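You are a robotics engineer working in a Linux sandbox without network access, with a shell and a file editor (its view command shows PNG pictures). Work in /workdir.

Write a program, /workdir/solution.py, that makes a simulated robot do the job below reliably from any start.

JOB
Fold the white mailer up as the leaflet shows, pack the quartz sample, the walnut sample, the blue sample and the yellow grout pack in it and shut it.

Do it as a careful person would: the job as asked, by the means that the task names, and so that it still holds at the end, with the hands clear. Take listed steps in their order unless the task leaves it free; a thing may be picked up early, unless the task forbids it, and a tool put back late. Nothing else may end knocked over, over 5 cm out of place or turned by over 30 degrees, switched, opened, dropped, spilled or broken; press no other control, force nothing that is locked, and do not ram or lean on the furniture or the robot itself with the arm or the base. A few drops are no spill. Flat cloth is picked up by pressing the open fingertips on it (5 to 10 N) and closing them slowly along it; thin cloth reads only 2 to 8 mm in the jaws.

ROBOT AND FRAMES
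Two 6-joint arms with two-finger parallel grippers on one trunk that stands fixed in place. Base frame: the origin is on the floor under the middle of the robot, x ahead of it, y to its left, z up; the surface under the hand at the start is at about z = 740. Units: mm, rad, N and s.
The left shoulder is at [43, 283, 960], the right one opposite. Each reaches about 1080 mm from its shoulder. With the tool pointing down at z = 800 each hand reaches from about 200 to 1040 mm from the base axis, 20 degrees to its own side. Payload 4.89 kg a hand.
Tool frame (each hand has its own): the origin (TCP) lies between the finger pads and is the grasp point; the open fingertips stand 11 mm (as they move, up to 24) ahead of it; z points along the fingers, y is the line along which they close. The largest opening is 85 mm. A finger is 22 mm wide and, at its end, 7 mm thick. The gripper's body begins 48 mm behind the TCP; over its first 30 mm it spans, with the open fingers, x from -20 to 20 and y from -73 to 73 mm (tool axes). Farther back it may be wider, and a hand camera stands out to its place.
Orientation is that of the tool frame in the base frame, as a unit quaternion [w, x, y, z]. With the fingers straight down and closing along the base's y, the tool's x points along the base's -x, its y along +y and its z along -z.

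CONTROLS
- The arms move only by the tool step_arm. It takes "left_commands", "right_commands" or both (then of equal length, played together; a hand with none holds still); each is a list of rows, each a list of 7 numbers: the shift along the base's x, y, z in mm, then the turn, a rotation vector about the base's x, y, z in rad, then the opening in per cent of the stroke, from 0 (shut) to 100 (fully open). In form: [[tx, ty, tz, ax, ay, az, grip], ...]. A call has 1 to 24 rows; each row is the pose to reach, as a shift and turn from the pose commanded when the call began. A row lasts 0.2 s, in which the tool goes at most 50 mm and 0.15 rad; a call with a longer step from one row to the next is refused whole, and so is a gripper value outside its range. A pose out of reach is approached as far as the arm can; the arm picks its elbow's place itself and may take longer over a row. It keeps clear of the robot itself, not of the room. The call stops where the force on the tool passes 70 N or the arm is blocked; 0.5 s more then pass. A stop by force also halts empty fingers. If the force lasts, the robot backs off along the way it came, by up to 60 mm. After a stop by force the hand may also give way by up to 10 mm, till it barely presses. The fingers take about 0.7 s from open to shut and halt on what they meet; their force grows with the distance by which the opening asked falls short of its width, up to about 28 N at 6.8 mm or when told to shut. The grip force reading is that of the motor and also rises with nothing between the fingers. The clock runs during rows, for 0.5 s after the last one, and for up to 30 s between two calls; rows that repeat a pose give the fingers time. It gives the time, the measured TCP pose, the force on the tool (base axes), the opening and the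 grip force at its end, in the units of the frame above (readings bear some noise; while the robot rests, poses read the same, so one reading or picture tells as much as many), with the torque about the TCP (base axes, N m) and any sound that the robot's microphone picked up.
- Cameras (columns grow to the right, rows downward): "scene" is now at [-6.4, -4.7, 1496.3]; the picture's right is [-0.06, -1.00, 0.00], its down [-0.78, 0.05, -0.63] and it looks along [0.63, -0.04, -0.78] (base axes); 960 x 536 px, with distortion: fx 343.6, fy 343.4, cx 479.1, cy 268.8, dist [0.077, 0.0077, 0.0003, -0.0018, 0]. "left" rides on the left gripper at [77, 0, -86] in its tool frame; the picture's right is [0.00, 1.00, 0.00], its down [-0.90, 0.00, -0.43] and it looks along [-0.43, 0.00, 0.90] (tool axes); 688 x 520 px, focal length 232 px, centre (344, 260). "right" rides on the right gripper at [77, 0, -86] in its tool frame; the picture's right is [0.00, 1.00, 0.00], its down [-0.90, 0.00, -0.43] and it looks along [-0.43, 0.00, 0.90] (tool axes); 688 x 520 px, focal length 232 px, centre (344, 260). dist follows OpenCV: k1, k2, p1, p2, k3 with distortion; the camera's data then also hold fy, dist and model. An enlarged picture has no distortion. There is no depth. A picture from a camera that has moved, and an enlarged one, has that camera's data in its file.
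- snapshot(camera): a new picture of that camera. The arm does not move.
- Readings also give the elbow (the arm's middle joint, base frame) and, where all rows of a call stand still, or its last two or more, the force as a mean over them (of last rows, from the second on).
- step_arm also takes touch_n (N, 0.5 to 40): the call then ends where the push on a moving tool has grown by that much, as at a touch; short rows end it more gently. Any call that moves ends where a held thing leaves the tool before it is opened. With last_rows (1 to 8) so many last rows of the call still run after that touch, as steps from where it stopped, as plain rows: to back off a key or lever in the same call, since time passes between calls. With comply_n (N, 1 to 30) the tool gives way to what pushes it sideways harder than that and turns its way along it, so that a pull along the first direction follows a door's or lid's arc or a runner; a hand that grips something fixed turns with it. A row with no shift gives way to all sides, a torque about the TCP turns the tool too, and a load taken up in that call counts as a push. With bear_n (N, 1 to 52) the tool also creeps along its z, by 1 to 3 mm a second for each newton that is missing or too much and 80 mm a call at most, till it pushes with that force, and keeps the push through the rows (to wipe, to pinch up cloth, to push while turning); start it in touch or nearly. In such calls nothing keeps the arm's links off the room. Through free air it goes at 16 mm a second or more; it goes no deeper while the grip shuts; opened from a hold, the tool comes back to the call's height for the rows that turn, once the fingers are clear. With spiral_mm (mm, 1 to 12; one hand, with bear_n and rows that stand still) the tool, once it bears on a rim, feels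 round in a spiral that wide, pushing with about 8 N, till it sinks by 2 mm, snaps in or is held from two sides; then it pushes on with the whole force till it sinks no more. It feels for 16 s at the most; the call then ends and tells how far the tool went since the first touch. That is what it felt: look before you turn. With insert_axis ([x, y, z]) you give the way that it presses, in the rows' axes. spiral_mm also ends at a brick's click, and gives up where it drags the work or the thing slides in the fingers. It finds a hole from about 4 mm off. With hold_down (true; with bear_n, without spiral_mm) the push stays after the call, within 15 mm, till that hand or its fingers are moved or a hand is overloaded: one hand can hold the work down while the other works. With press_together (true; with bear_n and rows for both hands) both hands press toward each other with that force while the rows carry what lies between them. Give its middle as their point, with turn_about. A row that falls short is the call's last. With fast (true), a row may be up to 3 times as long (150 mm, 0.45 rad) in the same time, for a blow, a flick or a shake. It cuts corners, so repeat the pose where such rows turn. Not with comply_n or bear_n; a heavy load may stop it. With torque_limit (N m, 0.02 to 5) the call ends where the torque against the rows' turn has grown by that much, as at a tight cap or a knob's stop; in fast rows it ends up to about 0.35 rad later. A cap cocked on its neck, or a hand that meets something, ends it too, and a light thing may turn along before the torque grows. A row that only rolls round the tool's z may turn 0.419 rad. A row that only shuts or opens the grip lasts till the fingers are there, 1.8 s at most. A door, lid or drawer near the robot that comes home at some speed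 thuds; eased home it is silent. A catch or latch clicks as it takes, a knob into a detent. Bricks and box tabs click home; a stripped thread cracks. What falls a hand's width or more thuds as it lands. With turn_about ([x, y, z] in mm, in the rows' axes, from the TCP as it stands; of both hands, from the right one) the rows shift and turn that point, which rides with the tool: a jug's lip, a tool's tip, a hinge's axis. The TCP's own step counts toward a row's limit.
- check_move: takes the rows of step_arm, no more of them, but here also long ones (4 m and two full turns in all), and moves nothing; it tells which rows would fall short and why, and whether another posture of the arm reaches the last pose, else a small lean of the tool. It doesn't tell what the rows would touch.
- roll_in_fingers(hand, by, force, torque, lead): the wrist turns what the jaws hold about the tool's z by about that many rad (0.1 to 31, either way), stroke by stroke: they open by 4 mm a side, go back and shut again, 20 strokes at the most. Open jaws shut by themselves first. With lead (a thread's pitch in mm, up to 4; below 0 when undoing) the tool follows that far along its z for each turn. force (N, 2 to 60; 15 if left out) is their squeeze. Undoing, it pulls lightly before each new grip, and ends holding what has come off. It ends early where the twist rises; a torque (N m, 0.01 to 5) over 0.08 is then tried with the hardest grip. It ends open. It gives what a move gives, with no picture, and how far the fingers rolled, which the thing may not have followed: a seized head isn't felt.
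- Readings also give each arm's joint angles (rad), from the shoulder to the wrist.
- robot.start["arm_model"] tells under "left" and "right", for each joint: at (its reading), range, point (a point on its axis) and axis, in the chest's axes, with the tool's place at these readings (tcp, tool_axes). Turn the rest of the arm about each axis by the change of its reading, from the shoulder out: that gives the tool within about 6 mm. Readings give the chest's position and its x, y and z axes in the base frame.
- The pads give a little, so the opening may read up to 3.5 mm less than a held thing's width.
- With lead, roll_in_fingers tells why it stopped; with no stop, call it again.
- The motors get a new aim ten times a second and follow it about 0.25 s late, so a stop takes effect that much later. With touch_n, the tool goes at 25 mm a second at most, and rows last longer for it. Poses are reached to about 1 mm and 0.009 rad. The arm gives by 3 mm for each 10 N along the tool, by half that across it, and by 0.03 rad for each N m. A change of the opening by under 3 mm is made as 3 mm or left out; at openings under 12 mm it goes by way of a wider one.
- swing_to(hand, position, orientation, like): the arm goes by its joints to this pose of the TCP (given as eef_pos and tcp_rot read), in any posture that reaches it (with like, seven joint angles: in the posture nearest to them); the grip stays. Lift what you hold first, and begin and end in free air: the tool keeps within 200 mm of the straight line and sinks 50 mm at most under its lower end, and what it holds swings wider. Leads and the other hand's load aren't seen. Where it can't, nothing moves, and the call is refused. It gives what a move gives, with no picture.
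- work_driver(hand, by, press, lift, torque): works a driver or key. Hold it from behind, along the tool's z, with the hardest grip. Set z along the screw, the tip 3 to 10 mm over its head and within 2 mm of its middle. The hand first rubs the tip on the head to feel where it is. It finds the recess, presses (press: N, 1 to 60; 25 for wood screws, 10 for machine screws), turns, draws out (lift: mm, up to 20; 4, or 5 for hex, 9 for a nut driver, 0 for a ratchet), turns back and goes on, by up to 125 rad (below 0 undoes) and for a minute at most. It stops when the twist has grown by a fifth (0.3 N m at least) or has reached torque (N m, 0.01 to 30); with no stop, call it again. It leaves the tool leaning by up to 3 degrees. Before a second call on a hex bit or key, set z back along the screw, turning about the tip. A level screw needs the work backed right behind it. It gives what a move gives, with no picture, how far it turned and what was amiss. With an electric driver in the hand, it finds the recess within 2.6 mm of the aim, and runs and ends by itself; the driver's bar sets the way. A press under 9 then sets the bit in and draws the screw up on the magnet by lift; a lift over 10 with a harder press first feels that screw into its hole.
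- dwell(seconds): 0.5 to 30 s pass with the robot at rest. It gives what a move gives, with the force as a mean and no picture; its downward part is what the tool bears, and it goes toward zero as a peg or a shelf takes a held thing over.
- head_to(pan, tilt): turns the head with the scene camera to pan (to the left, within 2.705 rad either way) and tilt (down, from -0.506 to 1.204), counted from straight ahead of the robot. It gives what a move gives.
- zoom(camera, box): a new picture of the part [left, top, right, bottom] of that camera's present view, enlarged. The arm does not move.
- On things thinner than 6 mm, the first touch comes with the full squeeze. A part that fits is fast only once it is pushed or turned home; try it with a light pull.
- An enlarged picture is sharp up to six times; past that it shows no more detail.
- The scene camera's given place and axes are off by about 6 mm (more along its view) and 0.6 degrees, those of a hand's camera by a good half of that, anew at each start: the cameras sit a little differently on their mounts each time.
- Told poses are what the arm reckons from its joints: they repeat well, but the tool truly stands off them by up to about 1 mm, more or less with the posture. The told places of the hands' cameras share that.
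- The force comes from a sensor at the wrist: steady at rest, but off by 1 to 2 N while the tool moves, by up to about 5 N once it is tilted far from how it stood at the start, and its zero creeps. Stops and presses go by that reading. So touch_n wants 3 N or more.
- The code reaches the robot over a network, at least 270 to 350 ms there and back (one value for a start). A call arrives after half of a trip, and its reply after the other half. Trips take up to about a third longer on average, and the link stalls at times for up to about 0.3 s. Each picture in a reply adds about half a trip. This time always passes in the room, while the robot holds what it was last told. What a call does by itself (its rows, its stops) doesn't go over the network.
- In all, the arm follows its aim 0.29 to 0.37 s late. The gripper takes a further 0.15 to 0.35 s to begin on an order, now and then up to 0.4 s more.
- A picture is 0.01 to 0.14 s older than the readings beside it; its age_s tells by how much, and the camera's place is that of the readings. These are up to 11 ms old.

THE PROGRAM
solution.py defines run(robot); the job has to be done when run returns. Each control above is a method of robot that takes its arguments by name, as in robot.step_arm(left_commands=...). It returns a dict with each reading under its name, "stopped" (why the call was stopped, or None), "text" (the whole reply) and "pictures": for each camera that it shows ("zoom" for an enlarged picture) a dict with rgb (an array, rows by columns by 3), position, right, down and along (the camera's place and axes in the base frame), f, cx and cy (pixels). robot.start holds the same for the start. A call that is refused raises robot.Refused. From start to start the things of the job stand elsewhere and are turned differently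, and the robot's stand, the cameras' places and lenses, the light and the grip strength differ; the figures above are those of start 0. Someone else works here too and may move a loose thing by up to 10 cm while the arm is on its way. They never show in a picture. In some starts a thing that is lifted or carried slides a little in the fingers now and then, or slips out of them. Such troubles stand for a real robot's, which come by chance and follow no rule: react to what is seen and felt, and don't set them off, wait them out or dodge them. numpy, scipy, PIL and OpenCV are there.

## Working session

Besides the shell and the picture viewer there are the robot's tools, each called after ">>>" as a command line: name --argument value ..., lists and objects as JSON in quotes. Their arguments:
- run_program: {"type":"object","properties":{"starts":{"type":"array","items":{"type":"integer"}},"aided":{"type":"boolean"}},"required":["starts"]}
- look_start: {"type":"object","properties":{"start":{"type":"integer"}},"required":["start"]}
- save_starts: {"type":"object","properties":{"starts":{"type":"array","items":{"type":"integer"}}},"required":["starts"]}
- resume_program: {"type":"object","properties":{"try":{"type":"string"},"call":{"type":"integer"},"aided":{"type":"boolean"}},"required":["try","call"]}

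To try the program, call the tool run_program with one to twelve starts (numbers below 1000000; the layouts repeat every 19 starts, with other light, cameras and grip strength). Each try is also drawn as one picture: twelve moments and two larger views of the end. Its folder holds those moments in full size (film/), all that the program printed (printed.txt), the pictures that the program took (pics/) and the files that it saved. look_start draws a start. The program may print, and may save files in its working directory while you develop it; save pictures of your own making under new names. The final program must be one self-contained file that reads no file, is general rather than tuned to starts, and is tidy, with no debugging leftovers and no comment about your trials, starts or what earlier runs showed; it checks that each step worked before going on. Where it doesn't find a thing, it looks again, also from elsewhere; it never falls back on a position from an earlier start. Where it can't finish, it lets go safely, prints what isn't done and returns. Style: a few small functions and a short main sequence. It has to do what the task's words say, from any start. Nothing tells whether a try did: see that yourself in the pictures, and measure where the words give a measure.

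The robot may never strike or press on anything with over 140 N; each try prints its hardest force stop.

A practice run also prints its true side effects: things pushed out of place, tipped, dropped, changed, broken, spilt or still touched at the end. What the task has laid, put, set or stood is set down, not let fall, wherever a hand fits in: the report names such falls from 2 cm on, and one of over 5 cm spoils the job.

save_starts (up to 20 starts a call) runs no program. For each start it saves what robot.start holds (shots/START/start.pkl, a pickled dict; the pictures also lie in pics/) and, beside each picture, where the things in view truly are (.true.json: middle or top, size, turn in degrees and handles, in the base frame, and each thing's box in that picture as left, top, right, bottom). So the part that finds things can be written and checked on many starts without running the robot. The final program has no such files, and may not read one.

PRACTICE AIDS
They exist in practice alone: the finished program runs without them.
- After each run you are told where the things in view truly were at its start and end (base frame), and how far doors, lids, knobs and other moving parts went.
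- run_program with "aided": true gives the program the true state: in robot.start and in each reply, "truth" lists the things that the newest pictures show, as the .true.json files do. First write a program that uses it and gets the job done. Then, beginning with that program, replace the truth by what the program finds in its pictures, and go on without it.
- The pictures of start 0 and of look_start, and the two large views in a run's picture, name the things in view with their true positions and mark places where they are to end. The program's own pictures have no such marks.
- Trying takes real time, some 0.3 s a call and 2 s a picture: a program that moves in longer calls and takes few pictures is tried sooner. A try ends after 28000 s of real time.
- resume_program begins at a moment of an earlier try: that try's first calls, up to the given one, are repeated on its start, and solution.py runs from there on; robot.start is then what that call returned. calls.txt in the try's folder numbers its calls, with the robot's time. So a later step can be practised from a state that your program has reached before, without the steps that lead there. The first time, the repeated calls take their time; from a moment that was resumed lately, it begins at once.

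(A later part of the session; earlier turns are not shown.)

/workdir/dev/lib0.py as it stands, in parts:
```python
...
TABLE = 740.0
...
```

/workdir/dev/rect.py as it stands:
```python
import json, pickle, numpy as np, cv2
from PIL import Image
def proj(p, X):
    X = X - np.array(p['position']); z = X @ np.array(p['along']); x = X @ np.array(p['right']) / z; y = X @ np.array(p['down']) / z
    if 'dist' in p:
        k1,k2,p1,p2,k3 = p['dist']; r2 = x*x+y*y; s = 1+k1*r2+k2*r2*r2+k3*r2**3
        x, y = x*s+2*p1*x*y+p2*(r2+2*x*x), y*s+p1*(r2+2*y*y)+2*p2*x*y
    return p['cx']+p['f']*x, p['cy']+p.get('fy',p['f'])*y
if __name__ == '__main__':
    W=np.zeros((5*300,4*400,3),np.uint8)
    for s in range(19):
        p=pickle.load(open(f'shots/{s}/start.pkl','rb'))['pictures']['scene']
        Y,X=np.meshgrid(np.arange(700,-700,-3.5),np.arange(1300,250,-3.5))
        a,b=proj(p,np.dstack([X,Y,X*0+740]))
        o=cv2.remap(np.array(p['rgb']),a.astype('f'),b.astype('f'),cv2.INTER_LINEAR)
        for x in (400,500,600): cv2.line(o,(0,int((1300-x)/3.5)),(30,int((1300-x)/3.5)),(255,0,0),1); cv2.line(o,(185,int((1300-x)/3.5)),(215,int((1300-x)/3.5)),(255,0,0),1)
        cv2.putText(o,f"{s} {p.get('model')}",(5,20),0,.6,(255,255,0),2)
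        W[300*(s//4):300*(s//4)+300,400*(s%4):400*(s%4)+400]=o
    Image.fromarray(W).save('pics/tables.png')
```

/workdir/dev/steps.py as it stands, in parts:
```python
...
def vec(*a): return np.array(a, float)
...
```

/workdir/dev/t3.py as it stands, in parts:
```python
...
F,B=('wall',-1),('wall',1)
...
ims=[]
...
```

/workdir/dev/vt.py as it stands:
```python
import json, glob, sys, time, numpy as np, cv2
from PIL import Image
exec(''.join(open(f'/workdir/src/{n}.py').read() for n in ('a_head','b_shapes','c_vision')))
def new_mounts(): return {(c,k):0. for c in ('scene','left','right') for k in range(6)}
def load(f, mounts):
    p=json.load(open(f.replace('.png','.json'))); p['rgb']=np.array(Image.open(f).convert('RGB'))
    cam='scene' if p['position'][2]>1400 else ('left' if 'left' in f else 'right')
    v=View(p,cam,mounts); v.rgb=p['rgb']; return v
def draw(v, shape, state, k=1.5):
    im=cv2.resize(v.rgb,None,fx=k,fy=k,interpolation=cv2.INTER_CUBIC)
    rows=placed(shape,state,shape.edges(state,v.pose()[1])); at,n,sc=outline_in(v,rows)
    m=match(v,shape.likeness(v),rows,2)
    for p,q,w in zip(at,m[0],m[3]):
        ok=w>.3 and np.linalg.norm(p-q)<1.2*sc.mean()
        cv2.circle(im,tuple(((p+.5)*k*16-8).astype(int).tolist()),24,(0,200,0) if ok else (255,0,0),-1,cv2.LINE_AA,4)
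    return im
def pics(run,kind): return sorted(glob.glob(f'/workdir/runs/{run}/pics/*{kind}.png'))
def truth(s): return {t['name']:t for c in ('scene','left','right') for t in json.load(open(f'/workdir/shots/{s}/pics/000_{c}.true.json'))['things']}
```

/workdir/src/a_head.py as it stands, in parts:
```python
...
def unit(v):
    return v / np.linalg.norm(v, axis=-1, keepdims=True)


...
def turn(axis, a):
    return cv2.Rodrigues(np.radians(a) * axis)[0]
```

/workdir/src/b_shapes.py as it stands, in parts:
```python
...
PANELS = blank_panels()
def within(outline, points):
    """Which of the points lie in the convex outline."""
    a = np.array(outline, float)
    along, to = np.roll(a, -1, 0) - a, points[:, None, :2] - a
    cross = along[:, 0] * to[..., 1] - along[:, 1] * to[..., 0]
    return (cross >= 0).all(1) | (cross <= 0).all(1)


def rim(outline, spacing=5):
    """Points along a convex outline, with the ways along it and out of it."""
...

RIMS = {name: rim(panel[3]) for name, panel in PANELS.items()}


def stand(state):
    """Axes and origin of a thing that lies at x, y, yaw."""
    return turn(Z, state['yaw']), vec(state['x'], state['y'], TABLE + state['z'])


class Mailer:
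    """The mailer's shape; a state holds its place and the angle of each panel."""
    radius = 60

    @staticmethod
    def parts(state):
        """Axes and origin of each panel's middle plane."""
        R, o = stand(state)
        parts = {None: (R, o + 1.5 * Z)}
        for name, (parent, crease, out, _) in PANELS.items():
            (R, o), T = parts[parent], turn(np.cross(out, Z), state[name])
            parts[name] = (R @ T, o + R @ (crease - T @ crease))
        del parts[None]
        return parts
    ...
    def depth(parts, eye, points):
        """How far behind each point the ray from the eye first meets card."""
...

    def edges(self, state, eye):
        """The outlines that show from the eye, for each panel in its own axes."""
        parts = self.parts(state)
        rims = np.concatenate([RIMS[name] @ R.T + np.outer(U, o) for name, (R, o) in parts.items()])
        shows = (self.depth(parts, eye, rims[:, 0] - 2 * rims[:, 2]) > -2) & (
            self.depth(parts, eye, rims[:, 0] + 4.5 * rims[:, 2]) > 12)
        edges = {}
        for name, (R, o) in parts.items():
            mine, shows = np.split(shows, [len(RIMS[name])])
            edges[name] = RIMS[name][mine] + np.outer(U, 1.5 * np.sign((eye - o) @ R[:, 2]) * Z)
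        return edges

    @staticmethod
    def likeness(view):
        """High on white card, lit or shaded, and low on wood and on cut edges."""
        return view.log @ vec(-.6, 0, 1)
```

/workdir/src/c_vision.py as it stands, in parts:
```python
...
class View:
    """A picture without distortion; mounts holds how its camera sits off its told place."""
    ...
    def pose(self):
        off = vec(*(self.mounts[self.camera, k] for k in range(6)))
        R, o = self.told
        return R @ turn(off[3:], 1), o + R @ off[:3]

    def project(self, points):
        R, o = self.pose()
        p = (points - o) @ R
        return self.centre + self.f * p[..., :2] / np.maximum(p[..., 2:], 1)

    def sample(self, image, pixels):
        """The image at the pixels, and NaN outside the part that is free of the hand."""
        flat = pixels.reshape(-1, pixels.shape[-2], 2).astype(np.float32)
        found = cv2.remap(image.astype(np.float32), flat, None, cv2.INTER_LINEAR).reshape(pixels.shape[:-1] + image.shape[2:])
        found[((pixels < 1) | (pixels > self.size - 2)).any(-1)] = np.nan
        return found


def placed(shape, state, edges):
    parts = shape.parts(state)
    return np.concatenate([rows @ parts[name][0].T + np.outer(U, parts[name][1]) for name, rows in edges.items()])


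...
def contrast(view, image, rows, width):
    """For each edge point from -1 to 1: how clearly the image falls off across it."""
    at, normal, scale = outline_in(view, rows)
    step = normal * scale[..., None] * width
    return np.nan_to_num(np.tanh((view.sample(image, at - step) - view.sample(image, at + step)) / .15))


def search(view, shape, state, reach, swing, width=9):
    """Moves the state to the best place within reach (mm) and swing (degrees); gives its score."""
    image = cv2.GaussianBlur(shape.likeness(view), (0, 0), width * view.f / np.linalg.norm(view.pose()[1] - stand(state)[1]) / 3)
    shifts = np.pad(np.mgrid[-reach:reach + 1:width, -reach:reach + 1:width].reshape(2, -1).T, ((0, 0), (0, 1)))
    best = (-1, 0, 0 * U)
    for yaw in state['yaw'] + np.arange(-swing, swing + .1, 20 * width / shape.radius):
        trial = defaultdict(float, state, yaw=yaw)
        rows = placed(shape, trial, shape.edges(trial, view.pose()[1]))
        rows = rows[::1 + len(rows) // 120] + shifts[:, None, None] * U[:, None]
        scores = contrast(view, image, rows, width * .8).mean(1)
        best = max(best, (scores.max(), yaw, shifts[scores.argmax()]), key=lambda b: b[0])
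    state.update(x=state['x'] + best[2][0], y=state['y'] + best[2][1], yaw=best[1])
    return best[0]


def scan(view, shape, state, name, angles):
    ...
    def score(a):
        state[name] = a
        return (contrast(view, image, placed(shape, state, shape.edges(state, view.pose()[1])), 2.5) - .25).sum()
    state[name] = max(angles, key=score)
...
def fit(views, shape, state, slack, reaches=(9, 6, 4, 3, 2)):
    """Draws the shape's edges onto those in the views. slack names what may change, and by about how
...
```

View /workdir/pics/o1.png

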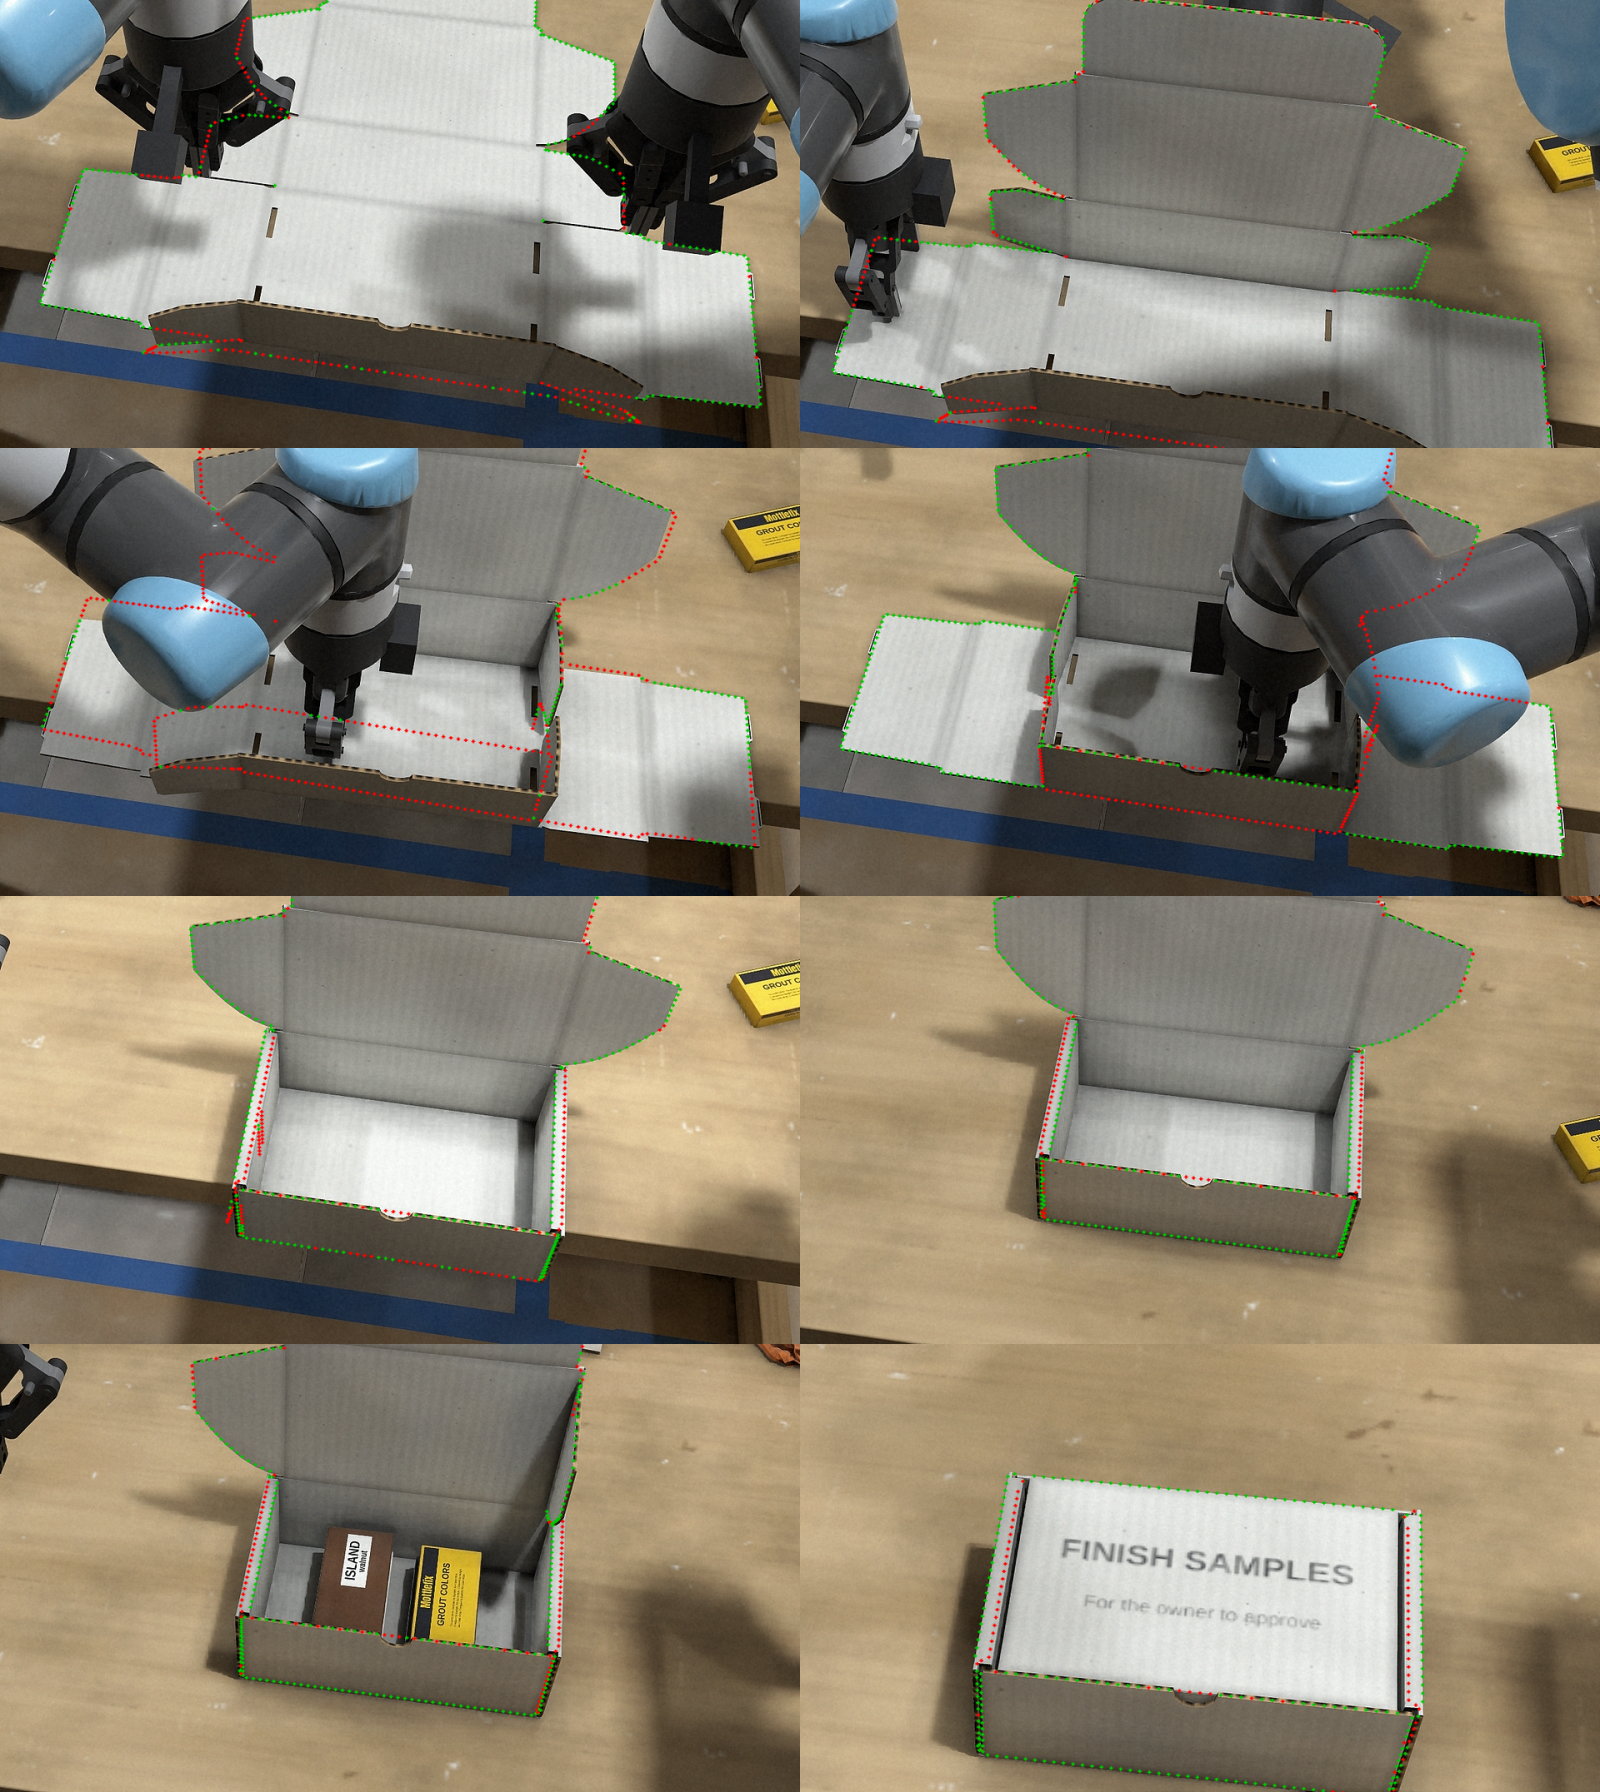

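```bash
cd /workdir && python3 - <<'E'
p='src/b_shapes.py'; s=open(p).read()
s=s.replace('''RIMS = {name: rim(panel[3]) for name, panel in PANELS.items()}
''','''def panel_rim(name):
    """A panel's rim; at a crease it lies half the card's thickness farther out."""
    rows = rim(PANELS[name][3])
    crease = np.any([within(panel[3], rows[:, 0] + .5 * rows[:, 2]) for panel in PANELS.values()], 0)
    rows[crease, 0] += 1.5 * rows[crease, 2]
    return rows, crease


RIMS = {name: panel_rim(name) for name in PANELS}
''')
a=s.index("    def edges(self"); b=s.index("    @staticmethod\n    def likeness")
s=s[:a]+'''    def edges(self, state, eye):
        """The edges that show from the eye, for each panel in its own axes: the rim of its face,
        and the far side of a cut edge that stands before other card."""
        parts = self.parts(state)
        rims = np.concatenate([RIMS[name][0] @ R.T + np.outer(U, o) for name, (R, o) in parts.items()])
        behind = self.depth(parts, eye, rims[:, 0] + 4.5 * rims[:, 2])
        shows = (self.depth(parts, eye, rims[:, 0] - 3 * rims[:, 2]) > -2) & (behind > 12)
        twice = shows & (behind < np.inf) & ((unit(eye - rims[:, 0]) * rims[:, 2]).sum(1) > .5)
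        edges, at = {}, 0
        for name, (R, o) in parts.items():
            rows, crease = RIMS[name]
            face, mine = np.outer(U, 1.5 * np.sign((eye - o) @ R[:, 2]) * Z), slice(at, at + len(rows))
            edges[name] = np.concatenate([rows[shows[mine]] + face, rows[twice[mine] & ~crease] * [[1], [1], [-1]] - face])
            at += len(rows)
        return edges

'''+s[b:]
open(p,'w').write(s)
p='src/c_vision.py'; s=open(p).read()
s=s.replace("return np.nan_to_num(np.tanh((view.sample(image, at - step) - view.sample(image, at + step)) / .15))","return np.nan_to_num(np.tanh((view.sample(image, at - step) - view.sample(image, at + step)) / .15)).clip(0)")
s=s.replace("from -1 to 1:","from 0 to 1:").replace("view.pose()[1])), 2.5) - .25).sum()","view.pose()[1])), 2) - .25).sum()")
open(p,'w').write(s)
E
cd dev; python3 t3.py; cat > t4.py <<'E'
from vt import *
import pickle
from rect import proj
cal=pickle.load(open('cal.pkl','rb')); D=defaultdict(list)
def feat(l): return np.stack([l[...,0]-l[...,1],l[...,1]-l[...,2],l[...,1]],-1)
def top(t):
    R=turn(Z,t['yaw']); g=np.mgrid[-.42:.43:.06,-.4:.41:.1].reshape(2,-1).T*t['size'][:2]
    return np.pad(g,((0,0),(0,1)))@R.T+vec(*t['centre'][:2],740+t['size'][2])
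for s,(st,mounts) in cal.items():
    run=f'035_start{s}'; T=truth(s)
    for f in pics(run,'zoom')[:1]+pics(run,'left')[3:]+pics(run,'right')[3:]:
        v=load(f,mounts); F=feat(v.log)
        G=np.pad(np.mgrid[st['x']-100:st['x']+150:10,st['y']-550:st['y']+550:10].reshape(2,-1).T,((0,0),(0,1)))+740*Z
        tb=np.nanmedian(v.sample(F,v.project(G)),0); tb2=np.median(F[:int(v.size[1])].reshape(-1,3),0)
        D['table',v.camera=='scene'].append(tb); D['table-med',v.camera=='scene'].append(tb2-tb)
        for n,t in T.items():
            if 'sample' in n or 'pack' in n:
                c=v.sample(F,v.project(top(t)))
                if not np.isnan(c).any(): D[n,v.camera=='scene'].append(np.median(c-tb,0))
for k in sorted(D): a=np.array(D[k]); print(k,len(a),np.round(np.percentile(a,[0,50,100],axis=0).T,2).tolist())
E
python3 t4.py
```

```text
028 6 0.67 0.83 [506.1, 31.5, -89.0] | 506 30 -89 0.1
028 20 0.39 0.48 [509.2, 30.8, -88.2, 85.5] | 509 29 -88 85.5 0.3
028 28 0.55 0.65 [407.6, 1.6, -89.9, 85.0] | 407 0 -90 85 0.3
028 61 0.35 0.73 [408.1, 1.5, -89.7, 86.2, 84.6] | 407 0 -90 86 0.5
028 84 0.35 0.6 [411.3, -7.5, -89.0, 85.4, 88.9, 82.1, 81.3] | 410 -10 -89 85 88 81.7 81.4 0.9
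028 115 0.3 0.59 [413.0, -7.2, -90.4, 83.6, 88.6, 85.4, 86.9] | 412 -9 -90 83 88 86.5 86.2 0.9
032 215 0.58 0.61 [417.5, -6.8, -90.2, 69.0, 103.3, -0.4] | 414 -8 -90 0.7
033 223 0.55 0.83 [573.8, 4.9, -90.1, -2.2, 9.0] | 570 2 -90 0.5
033 286 0.53 0.64 [574.7, 5.6, -90.1, 88.6, 20.2] | 570 2 -90 89 0.5
034 325 0.63 0.48 [573.6, 4.9, -88.4, 59.1] | 91 0.4
('blue sample', False) 10 [[-0.41, -0.34, -0.3], [-0.61, -0.55, -0.52], [-0.85, -0.7, 0.01]]
('blue sample', True) 6 [[-0.37, -0.36, -0.3], [-0.58, -0.57, -0.52], [-1.02, -0.52, -0.44]]
('quartz sample', False) 5 [[-0.14, -0.13, -0.01], [-0.24, -0.21, -0.02], [0.07, 0.31, 0.36]]
('quartz sample', True) 6 [[-0.17, -0.13, -0.13], [-0.26, -0.23, -0.21], [0.27, 0.3, 0.32]]
('table', False) 24 [[0.02, 0.14, 0.19], [0.02, 0.21, 0.3], [4.61, 5.16, 5.43]]
('table', True) 6 [[0.08, 0.17, 0.25], [0.16, 0.24, 0.32], [5.07, 5.17, 5.3]]
('table-med', False) 24 [[-0.03, -0.0, 0.13], [-0.02, -0.0, 0.2], [-0.39, -0.04, 0.37]]
('table-med', True) 6 [[-0.0, 0.0, 0.01], [-0.03, 0.0, 0.01], [-0.25, -0.21, -0.13]]
('walnut sample', False) 2 [[-0.0, 0.08, 0.15], [-0.17, -0.09, -0.01], [-0.73, -0.57, -0.4]]
('walnut sample', True) 6 [[0.13, 0.15, 0.16], [-0.04, -0.01, -0.01], [-0.75, -0.72, -0.7]]
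('yellow grout pack', False) 6 [[0.01, 0.03, 0.16], [0.65, 0.91, 1.11], [-0.29, 0.2, 0.26]]
('yellow grout pack', True) 6 [[-0.06, 0.02, 0.04], [0.68, 0.88, 0.97], [-0.01, 0.06, 0.1]]
```

```bash
cd /workdir/dev && cat > t5.py <<'E'
from vt import *
import pickle
M=Mailer(); mounts=pickle.load(open('cal.pkl','rb'))[18][1]
F,B=('wall',-1),('wall',1)
box={F:90,B:90}|{('ear',s,e):90 for s in(-1,1) for e in(-1,1)}|{(n,s):90 for n in('outer','top','inner') for s in(-1,1)}
v=load('../runs/033_start18/pics/223_zoom.png',mounts)
st=defaultdict(float,x=570.5,y=3.3,yaw=-90); st.update(box)
Image.fromarray(draw(v,M,st,2.4)[0:1080,500:2000]).save('../pics/o1.png')
E
python3 t5.py; head -12 ../runs/033_start18/printed.txt | cut -c1-220
```

```text
[4] hold t=442.3 r tip [0.4, -2.4, 3.1] F [3.9, -2.4, 20.3] w 43.6 
[5] slid t=447.5 r tip [-9.0, 156.0, 3.0] F [2.1, -8.3, 18.5] w 43.9 
       ([571.0, 2.0, 741.0], -90.0, 0) front=90 Lfe=90 Ltop=89 Rbe=90 Rfe=90 Rinner=88 Router=90 Rtop=92
[12] lifted quartz sample t=463.1 l tip [-436.8, -85.8, 16.4] F [0.1, -0.7, -2.3] w 50.0 
[ 0.4 -0.9  0.5] 33.5
   STOP 15 stopped in row 6 (left hand): the force on the tool changed by as much as was asked; the commanded pose now lies on the row's line, as far along as the tool got
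[15] down t=473.6 l tip [-31.7, 4.3, 8.8] F [-0.0, -0.6, -2.0] w 50.0 stopped in row 6 (left hand): the force on the tool changed 
       ([571.0, 2.0, 741.0], -90.0, 0) Lfe=90 Linner=90 Louter=90 Ltop=89 Rfe=90 Rinner=88 Router=90 Rtop=92
       {'centre': [575.0, 34.0, 753.0], 'yaw': 180.0, 'tilt': 0}
[23] lifted walnut sample t=488.2 l tip [-416.8, 58.2, 15.3] F [-0.0, -0.5, -0.9] w 50.0 
[ 0.2 -1.   0.6] 29.8
   STOP 26 stopped in row 6 (left hand): the force on the tool changed by as much as was asked; the commanded pose now lies on the row's line, as far along as the tool got
```

View /workdir/pics/o1.png

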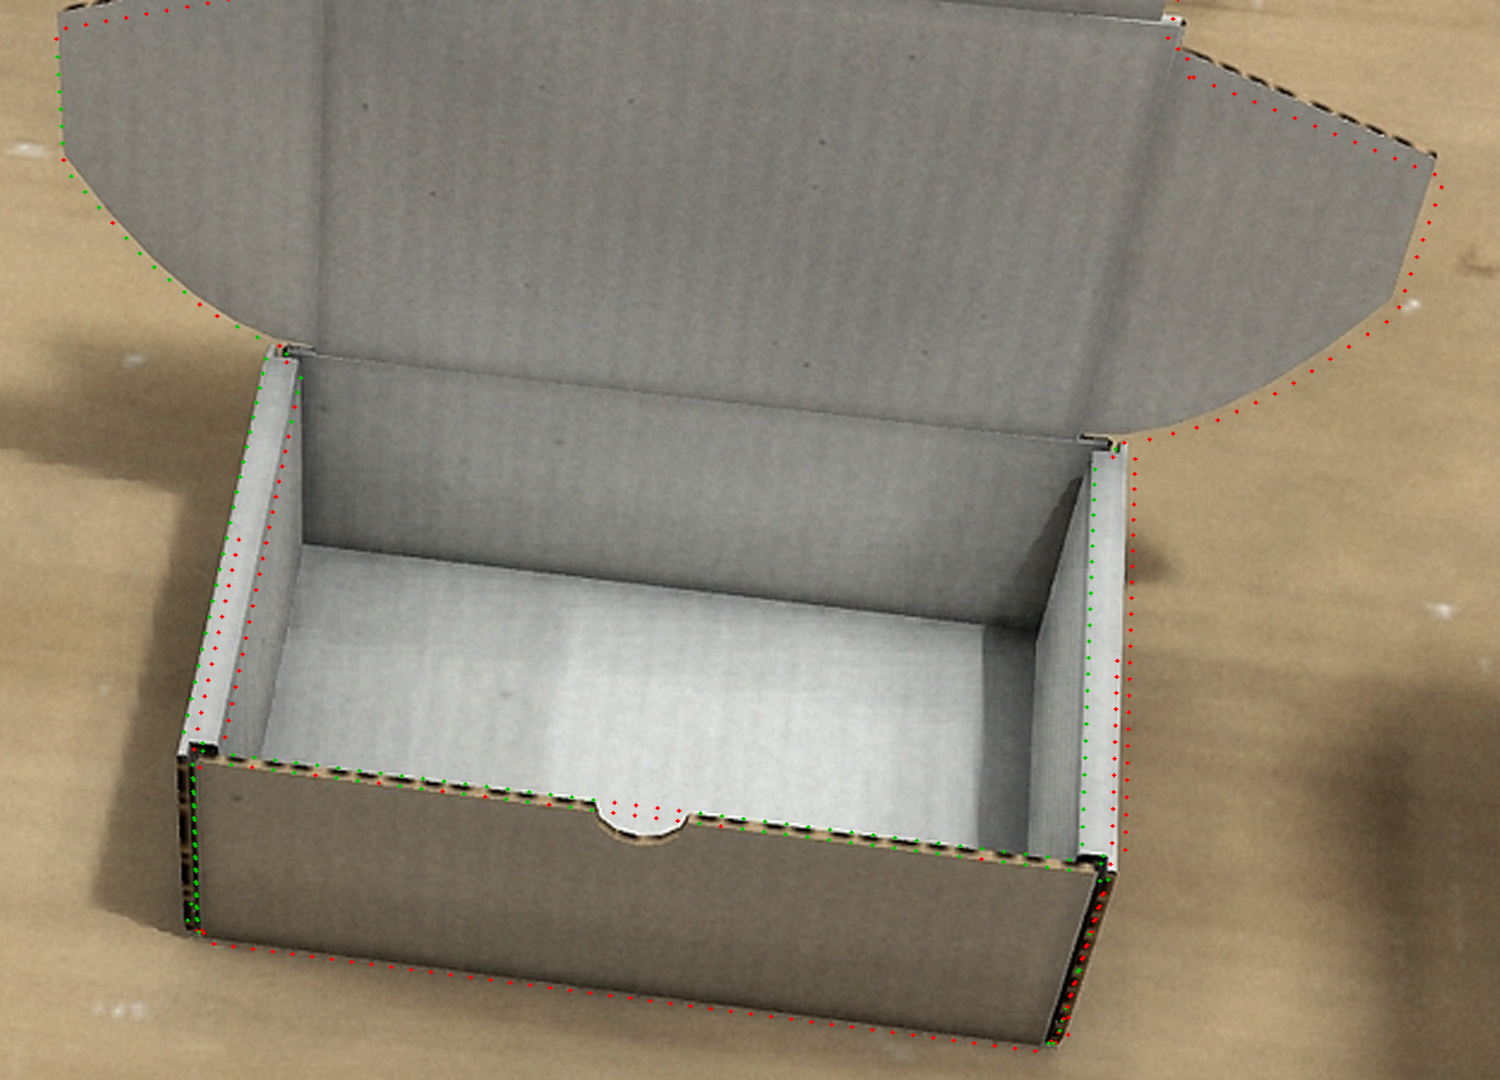

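```bash
cd /workdir && python3 - <<'E'
p='src/b_shapes.py'; s=open(p).read()
a=s.index("def panel_rim"); b=s.index("def stand(")
s=s[:a]+'''RIMS = {name: rim(panel[3]) for name, panel in PANELS.items()}
CUT = {name: ~np.any([within(panel[3], rows[:, 0] + .5 * rows[:, 2]) for panel in PANELS.values()], 0)
       for name, rows in RIMS.items()}


'''+s[b:]
s=s.replace("RIMS[name][0] @","RIMS[name] @").replace("            rows, crease = RIMS[name]\n","            rows = RIMS[name]\n").replace("~crease]","CUT[name]]")
s=s.replace('''    radius = 60
''','''    radius, tint = 60, vec(-.6, 0, 1)
''')
a=s.index("    @staticmethod\n    def likeness")
s=s[:a].rstrip()+'''


class Solid:
    """A shape of one part."""

    @staticmethod
    def parts(state):
        return {'body': stand(state)}


class Sample(Solid):
    """A block. colour is its red over green, green over blue and green, as logarithms less the
    table's; tint weighs the logarithms of red, green and blue so that it stands out from the table."""

    def __init__(self, name, size, colour, tint):
        self.name, self.size, self.colour, self.tint = name, vec(*size), vec(*colour), vec(*tint)
        self.outline = self.size[:2] / 2 * [(1, 1), (-1, 1), (-1, -1), (1, -1)]
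        self.radius = self.size[0] / 2

    def edges(self, state, eye):
        """Its silhouette: the foot of the sides that face the eye, the top of the others."""
        (R, o), rows = stand(state), rim(self.outline, 3)
        rows[:, 0, 2] = self.size[2] * ((((eye - o) @ R - rows[:, 0]) * rows[:, 2]).sum(1) < 0)
        return {'body': rows}


class TableEdge(Solid):
    tint = vec(0, 1, 0)

    @staticmethod
    def edges(state, eye):
        return {'body': np.array([(u * U, U, -V) for u in range(-420, 421, 10)])}


MAILER = Mailer()
QUARTZ = Sample('quartz sample', (100, 50, 20), (-.14, -.23, .3), (-.6, 0, 1))
WALNUT = Sample('walnut sample', (100, 50, 19), (.15, -.02, -.72), (.6, -1, 0))
BLUE = Sample('blue sample', (100, 50, 18), (-.36, -.57, -.55), (-1, 0, .6))
YELLOW = Sample('yellow grout pack', (90, 45, 18), (0, .88, .05), (0, .5, -1))
SAMPLES = (QUARTZ, WALNUT, BLUE, YELLOW)

'''
open(p,'w').write(s)
p='src/c_vision.py'; s=open(p).read()
s=s.replace("shape.likeness(view)","view.log @ shape.tint").replace("view.pose()[1])), 2) - .25).sum()","view.pose()[1])), 2) - .4).sum()")
s=s.rstrip()+'''


def find_edge(view, beyond):
    """The table's front edge: the first long dark line on the way from x = beyond to the robot."""
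    xs, yaws, image = np.arange(beyond, 250, -3.), np.arange(-95, -84.9, .5), view.log @ TableEdge.tint
    rows = [placed(TableEdge, defaultdict(float, yaw=yaw), TableEdge.edges(None, None)) for yaw in yaws]
    scores = np.array([contrast(view, image, r + xs[:, None, None, None] * np.outer(U, U), 4).mean(1) for r in rows])
    clear = np.flatnonzero(scores.max(0) > .65)
    if not len(clear):
        return None
    j, i = np.unravel_index(scores[:, clear[0]:clear[0] + 4].argmax(), scores[:, clear[0]:clear[0] + 4].shape)
    edge = defaultdict(float, x=xs[clear[0] + i], yaw=yaws[j])
    return edge if fit([view], TableEdge, edge, {'x': 10, 'yaw': 2}, (6, 4, 3)) > .4 else None


class Plan:
    """The table seen from above, each cell named for the nearest colour: a sample's or the wood's."""
    CELL = 3.

    def __init__(self, view, edge, mailer):
        x, y = np.mgrid[edge['x'] - 45:edge['x'] + 560:self.CELL, -750:750:self.CELL]
        self.cells = np.dstack([x, y, 0 * x + TABLE + 12])
        colour = view.sample(view.log, view.project(self.cells)) @ np.array([(1, -1, 0), (0, 1, -1), (0, 1, 0)]).T
        colour -= np.nanmedian(colour[(x > edge['x'] + 20) & (abs(y) < 500)], 0)
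        known = [sample.colour for sample in SAMPLES] + [(0, 0, 0), (.02, .03, -.65), (.5, .35, -.5), (-.15, -.22, -1.5)]
        self.kind = np.linalg.norm((np.nan_to_num(colour, nan=-9)[:, :, None] - known) * (1.5, 1, .12), axis=-1).argmin(-1)
        eye, points = view.pose()[1], self.cells.reshape(-1, 3)
        self.covered = (MAILER.depth(MAILER.parts(mailer), eye, points) < np.inf).reshape(x.shape)
        self.wood = np.isin(self.kind, (len(SAMPLES), len(SAMPLES) + 1)) & ~self.covered & (x > edge['x'])

    def share(self, mask, size, yaw, hole=(0, 0)):
        """For each cell: how much of a rectangle around it, less a hole, lies in the mask."""
        n = int(np.hypot(*size) / 2 / self.CELL) + 1
        p = abs(np.dstack(np.mgrid[-n:n + 1, -n:n + 1]) * self.CELL @ turn(Z, yaw)[:2, :2]) * 2
        kernel = (p < size).all(-1) & ~(p < hole).all(-1)
        return cv2.filter2D(mask.astype(np.float32), -1, kernel / kernel.sum(), borderType=cv2.BORDER_CONSTANT)

    def guess(self, sample):
        """The state in which a patch of the sample's colour and size best stands out on the wood."""
        mask, size, best = (self.kind == SAMPLES.index(sample)) & ~self.covered, sample.size[:2], (0, None)
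        for yaw in range(0, 180, 10):
            score = self.share(mask, size, yaw) * self.share(self.wood | self.covered, size + 50, yaw, size + 18)
            x, y, _ = self.cells.reshape(-1, 3)[score.argmax()]
            best = max(best, (score.max(), defaultdict(float, x=x, y=y, yaw=yaw)), key=lambda b: b[0])
        return best


'''
open(p,'w').write(s)
E
cd dev; sed -i 's/shape.likeness(v)/v.log@shape.tint/' vt.py; python3 t3.py; cat > t6.py <<'E'
from vt import *
import pickle
cal=pickle.load(open('cal.pkl','rb')); ims=[]
def undist(p):
    K=np.array([[p['f'],0,p['cx']],[0,p['fy'],p['cy']],[0,0,1]]); K2=np.array([[2*p['f'],0,600],[0,2*p['f'],400],[0,0,1]])
    m=cv2.initUndistortRectifyMap(K,np.array(p['dist']),None,K2,(1200,700),cv2.CV_32FC1)
    return dict(p,rgb=cv2.remap(np.array(p['rgb']),*m,cv2.INTER_CUBIC),f=2*p['f'],cx=600,cy=400)
err=lambda a,t:[round(float(x),1) for x in (a['x']-t['centre'][0],a['y']-t['centre'][1],(a['yaw']-t['yaw']+90)%180-90)]
for s in list(cal)+[-1-k for k in range(19)]:
    if s>=0:
        st,mounts=cal[s]; st=defaultdict(float,st); run=f'035_start{s}'; v=load(pics(run,'zoom')[0],mounts)
    else:
        mounts=new_mounts(); v=View(undist(pickle.load(open(f'../shots/{-1-s}/start.pkl','rb'))['pictures']['scene']),'scene',mounts)
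        m=truth(-1-s)['white mailer']; st=defaultdict(float,x=m['centre'][0],y=m['centre'][1],yaw=m['yaw'])
        fit([v],MAILER,st,{('scene',k):(8 if k<3 else .6) for k in range(6)},(20,14,9,6,4,3))
    T=truth(s if s>=0 else -1-s); t0=time.time()
    e=find_edge(v,st['x']); P=Plan(v,e,st); o=[s,round(e['x'],1),round(e['yaw'],1)]
    for k,S in enumerate(SAMPLES):
        sc,a=P.guess(S); q=fit([v],S,a,{'x':15,'y':15,'yaw':10},(12,9,6,4,3)); o+=['|',round(float(sc),2),round(q,2),err(a,T[S.name])]
        if s>=0:
            h=load(pics(run,'left' if k<2 else 'right')[3+k%2],mounts); q=fit([h],S,a,{'x':15,'y':15,'yaw':10},(6,4,3,2)); o+=[round(q,2),err(a,T[S.name])]
    print(*o,round(time.time()-t0,1))
    pal=np.array([(255,255,255),(150,50,30),(0,0,255),(255,255,0),(200,170,120),(150,130,90),(255,120,0),(0,0,0)],np.uint8)
    im=pal[P.kind]; im[P.covered]=(0,200,0); ims.append(cv2.resize(im[::-1,::-1],(400,160),interpolation=cv2.INTER_NEAREST))
Image.fromarray(np.vstack([np.hstack(ims[i:i+4]) for i in range(0,24,4)])).save('../pics/o1.png')
E
python3 t6.py
```

```text
028 6 0.67 0.82 [506.1, 31.5, -89.0] | 506 30 -89 0.2
028 20 0.39 0.48 [509.2, 30.8, -88.2, 85.4] | 509 29 -88 85.5 0.4
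028 28 0.55 0.66 [407.6, 1.6, -89.9, 85.0] | 407 0 -90 85 0.4
028 61 0.35 0.72 [408.1, 1.5, -89.7, 86.2, 84.6] | 407 0 -90 86 0.6
028 84 0.34 0.6 [411.4, -7.4, -89.0, 85.3, 88.9, 82.1, 81.3] | 410 -10 -89 85 88 81.7 81.4 1.0
028 115 0.31 0.58 [413.0, -7.2, -90.4, 83.5, 88.4, 85.4, 86.9] | 412 -9 -90 83 88 86.5 86.2 0.9
032 215 0.53 0.62 [416.6, -6.7, -90.2, 78.0, 103.9, 0.2] | 414 -8 -90 0.8
033 223 0.54 0.72 [572.8, 3.8, -90.0, -0.9, 9.0] | 570 2 -90 0.6
033 286 0.47 0.58 [573.7, 5.6, -90.1, 88.7, 20.0] | 570 2 -90 89 0.6
034 325 0.64 0.69 [572.5, 4.4, -88.4, 92.3] | 91 0.4
18 390.9 -89.9 | 0.99 0.97 [0.6, -1.7, -0.4] 1.0 [-0.2, 0.2, -0.3] | 0.76 0.5 [0.3, -1.2, -2.3] 0.99 [0.6, -0.6, 0.5] | 0.76 0.92 [3.0, 3.4, -0.2] 0.88 [3.6, -0.7, -1.1] | 0.94 0.62 [1.5, 2.5, -2.0] 0.84 [0.3, 1.7, 0.5] 1.1
3 440.5 -89.7 | 0.99 0.88 [-1.2, -1.7, 0.3] 1.0 [3.2, -0.1, 0.2] | 0.74 0.56 [-1.1, -1.8, -1.8] 1.0 [-1.5, -0.9, 0.5] | 0.79 0.89 [3.4, 3.6, 1.7] 1.0 [1.9, 3.7, 0.9] | 0.9 0.57 [-0.3, 5.5, -1.2] 0.83 [-1.0, -1.2, 0.3] 1.1
7 391.1 -90.1 | 0.99 0.67 [1.4, -1.2, 0.3] 1.0 [1.9, 3.1, -0.2] | 0.73 0.97 [1.0, -2.2, -0.5] 0.79 [1.3, -4.9, -0.4] | 0.71 0.93 [0.5, 2.4, 0.4] 0.97 [-0.4, 3.7, 0.1] | 0.82 0.74 [-2.0, 2.4, -4.3] 0.68 [-1.9, 3.0, -2.7] 1.1
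10 490.6 -90.1 | 1.0 0.99 [2.2, -2.1, 0.2] 1.0 [2.3, -0.5, -0.2] | 0.73 0.65 [2.9, -0.2, 0.1] 0.97 [1.2, 2.9, -0.0] | 0.74 0.81 [1.4, 1.7, 0.1] 0.97 [0.8, 1.2, 0.4] | 0.99 0.78 [-1.6, 4.3, 0.6] 0.79 [-2.3, 2.9, -0.4] 1.1
13 442.8 -90.0 | 0.99 0.85 [2.4, -1.3, 0.6] 0.99 [2.0, -1.0, 0.3] | 0.68 0.86 [2.1, -0.4, 0.2] 1.0 [2.4, 0.5, -0.0] | 0.72 0.81 [2.5, 1.6, 1.0] 0.96 [3.2, 2.1, -0.3] | 0.78 0.93 [2.9, 3.1, -0.1] 0.63 [2.7, 3.5, 1.1] 1.1
15 490.7 -90.0 | 0.98 0.99 [2.3, -1.1, -0.3] 1.0 [0.4, -0.5, -0.4] | 0.73 0.69 [0.1, -3.6, 0.4] 0.96 [0.1, -0.2, 0.3] | 0.71 0.92 [3.1, 2.1, -0.3] 0.95 [4.5, -2.3, 0.7] | 0.91 0.86 [1.0, 4.8, -0.2] 0.94 [3.2, 2.5, 0.2] 1.1
-1 439.8 -89.7 | 0.99 0.83 [-1.6, -2.3, 0.0] | 0.72 0.67 [-2.7, -4.9, 1.2] | 0.71 0.93 [3.9, 1.5, 0.1] | 0.89 0.94 [4.6, 1.9, 1.0] 1.1
-2 390.6 -90.0 | 0.99 0.98 [1.9, -3.0, -0.1] | 0.71 0.76 [-0.5, -1.8, 2.4] | 0.73 0.68 [3.1, 1.3, -0.5] | 0.97 0.68 [1.8, 5.7, 0.7] 1.0
-3 540.1 -90.4 | 0.99 0.89 [2.6, -2.7, -0.7] | 0.7 0.79 [5.4, -1.6, -0.0] | 0.72 0.91 [-1.1, 2.7, 0.1] | 1.0 0.83 [-4.6, 6.5, -1.2] 1.1
-4 440.3 -90.3 | 0.99 0.84 [1.7, -2.8, -0.2] | 0.73 0.54 [1.0, -6.2, 0.0] | 0.74 0.85 [-1.0, 2.1, 2.8] | 0.84 0.86 [-5.3, 4.8, -3.1] 1.0
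-5 439.3 -90.4 | 0.98 0.98 [4.9, -3.4, 0.2] | 0.69 0.78 [-0.6, -3.6, 0.2] | 0.7 0.73 [-5.0, 5.4, -1.0] | 0.96 0.66 [-1.0, 3.6, -1.5] 1.1
-6 440.4 -89.9 | 0.99 0.83 [-0.1, -3.5, 0.5] | 0.74 0.58 [1.9, -1.3, -0.2] | 0.71 0.66 [4.5, 1.2, 0.6] | 0.63 0.77 [0.2, -1.6, -0.4] 1.0
-7 390.9 -90.5 | 1.0 0.85 [3.8, -2.7, -0.7] | 0.72 0.59 [4.1, -6.1, 0.6] | 0.65 0.84 [-1.4, 5.0, 3.6] | 0.86 0.92 [-2.1, 7.7, -0.0] 1.0
-8 390.0 -89.7 | 0.99 0.66 [-1.8, -2.1, 0.5] | 0.74 0.61 [-1.4, -1.7, 1.6] | 0.66 0.92 [3.5, 2.1, -1.0] | 0.88 0.73 [2.9, -1.1, 2.8] 1.0
-9 389.6 -90.4 | 0.98 0.8 [4.4, -2.8, -2.4] | 0.73 0.88 [2.1, -2.3, 0.2] | 0.71 0.89 [-0.7, 3.0, -1.5] | 0.95 0.58 [0.0, 3.7, -5.3] 1.0
-10 390.1 -90.3 | 0.99 0.83 [0.6, -2.6, -0.1] | 0.75 0.85 [1.3, -4.1, -0.8] | 0.7 0.86 [-1.6, 3.6, 3.0] | 0.7 0.81 [-1.3, -1.9, -2.0] 1.0
-11 489.9 -90.1 | 0.99 0.95 [1.5, -2.7, 0.6] | 0.73 0.62 [0.6, -4.7, 0.8] | 0.7 0.86 [1.8, 1.9, 0.8] | 0.97 0.7 [0.2, 7.1, -1.5] 1.0
-12 440.7 -90.1 | 0.97 0.67 [2.2, -3.3, 0.4] | 0.77 0.85 [2.8, -3.0, 1.1] | 0.72 0.79 [1.3, 2.3, 0.5] | 0.81 0.84 [-8.0, 1.8, -0.7] 1.0
-13 489.6 -90.3 | 0.96 0.98 [3.2, -3.0, -0.6] | 0.7 0.69 [4.0, -0.7, -0.7] | 0.66 0.92 [-5.0, 5.4, -0.4] | 0.87 0.76 [-2.5, 9.1, 0.3] 1.0
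-14 441.0 -90.4 | 0.99 0.83 [3.1, -2.0, 0.2] | 0.67 0.84 [3.8, -1.6, -0.1] | 0.7 0.8 [-2.7, 2.6, 1.0] | 0.84 0.9 [-2.3, 6.3, 0.8] 1.0
-15 539.6 -90.1 | 0.99 0.83 [1.3, -2.4, -0.4] | 0.74 0.83 [0.1, -1.1, -0.5] | 0.67 0.85 [2.5, 2.0, -1.5] | 0.93 0.76 [-5.1, 4.1, -3.7] 1.0
-16 490.5 -90.0 | 0.99 0.94 [2.3, -2.5, -0.9] | 0.7 0.78 [0.2, -5.6, 0.6] | 0.68 0.97 [-1.5, 3.2, -0.7] | 0.94 0.82 [-4.0, 2.9, 4.2] 1.0
-17 540.2 -90.1 | 0.99 0.64 [0.8, -2.1, -0.3] | 0.76 0.69 [1.5, -2.8, 2.8] | 0.75 0.86 [3.2, 1.6, -0.7] | 0.99 0.62 [-2.2, 8.0, -2.0] 1.0
-18 439.7 -89.6 | 1.0 0.82 [-1.2, -4.0, -0.5] | 0.68 0.8 [-3.6, -4.7, 0.1] | 0.4 0.83 [0.4, 3.8, -0.1] | 1.0 0.81 [3.0, 3.2, -3.8] 1.0
-19 390.3 -90.1 | 0.99 0.97 [1.8, -3.4, -0.8] | 0.75 0.57 [1.9, -3.6, 3.5] | 0.75 0.81 [1.8, 3.4, -0.1] | 0.9 0.76 [-2.0, 5.3, -1.8] 1.0
```

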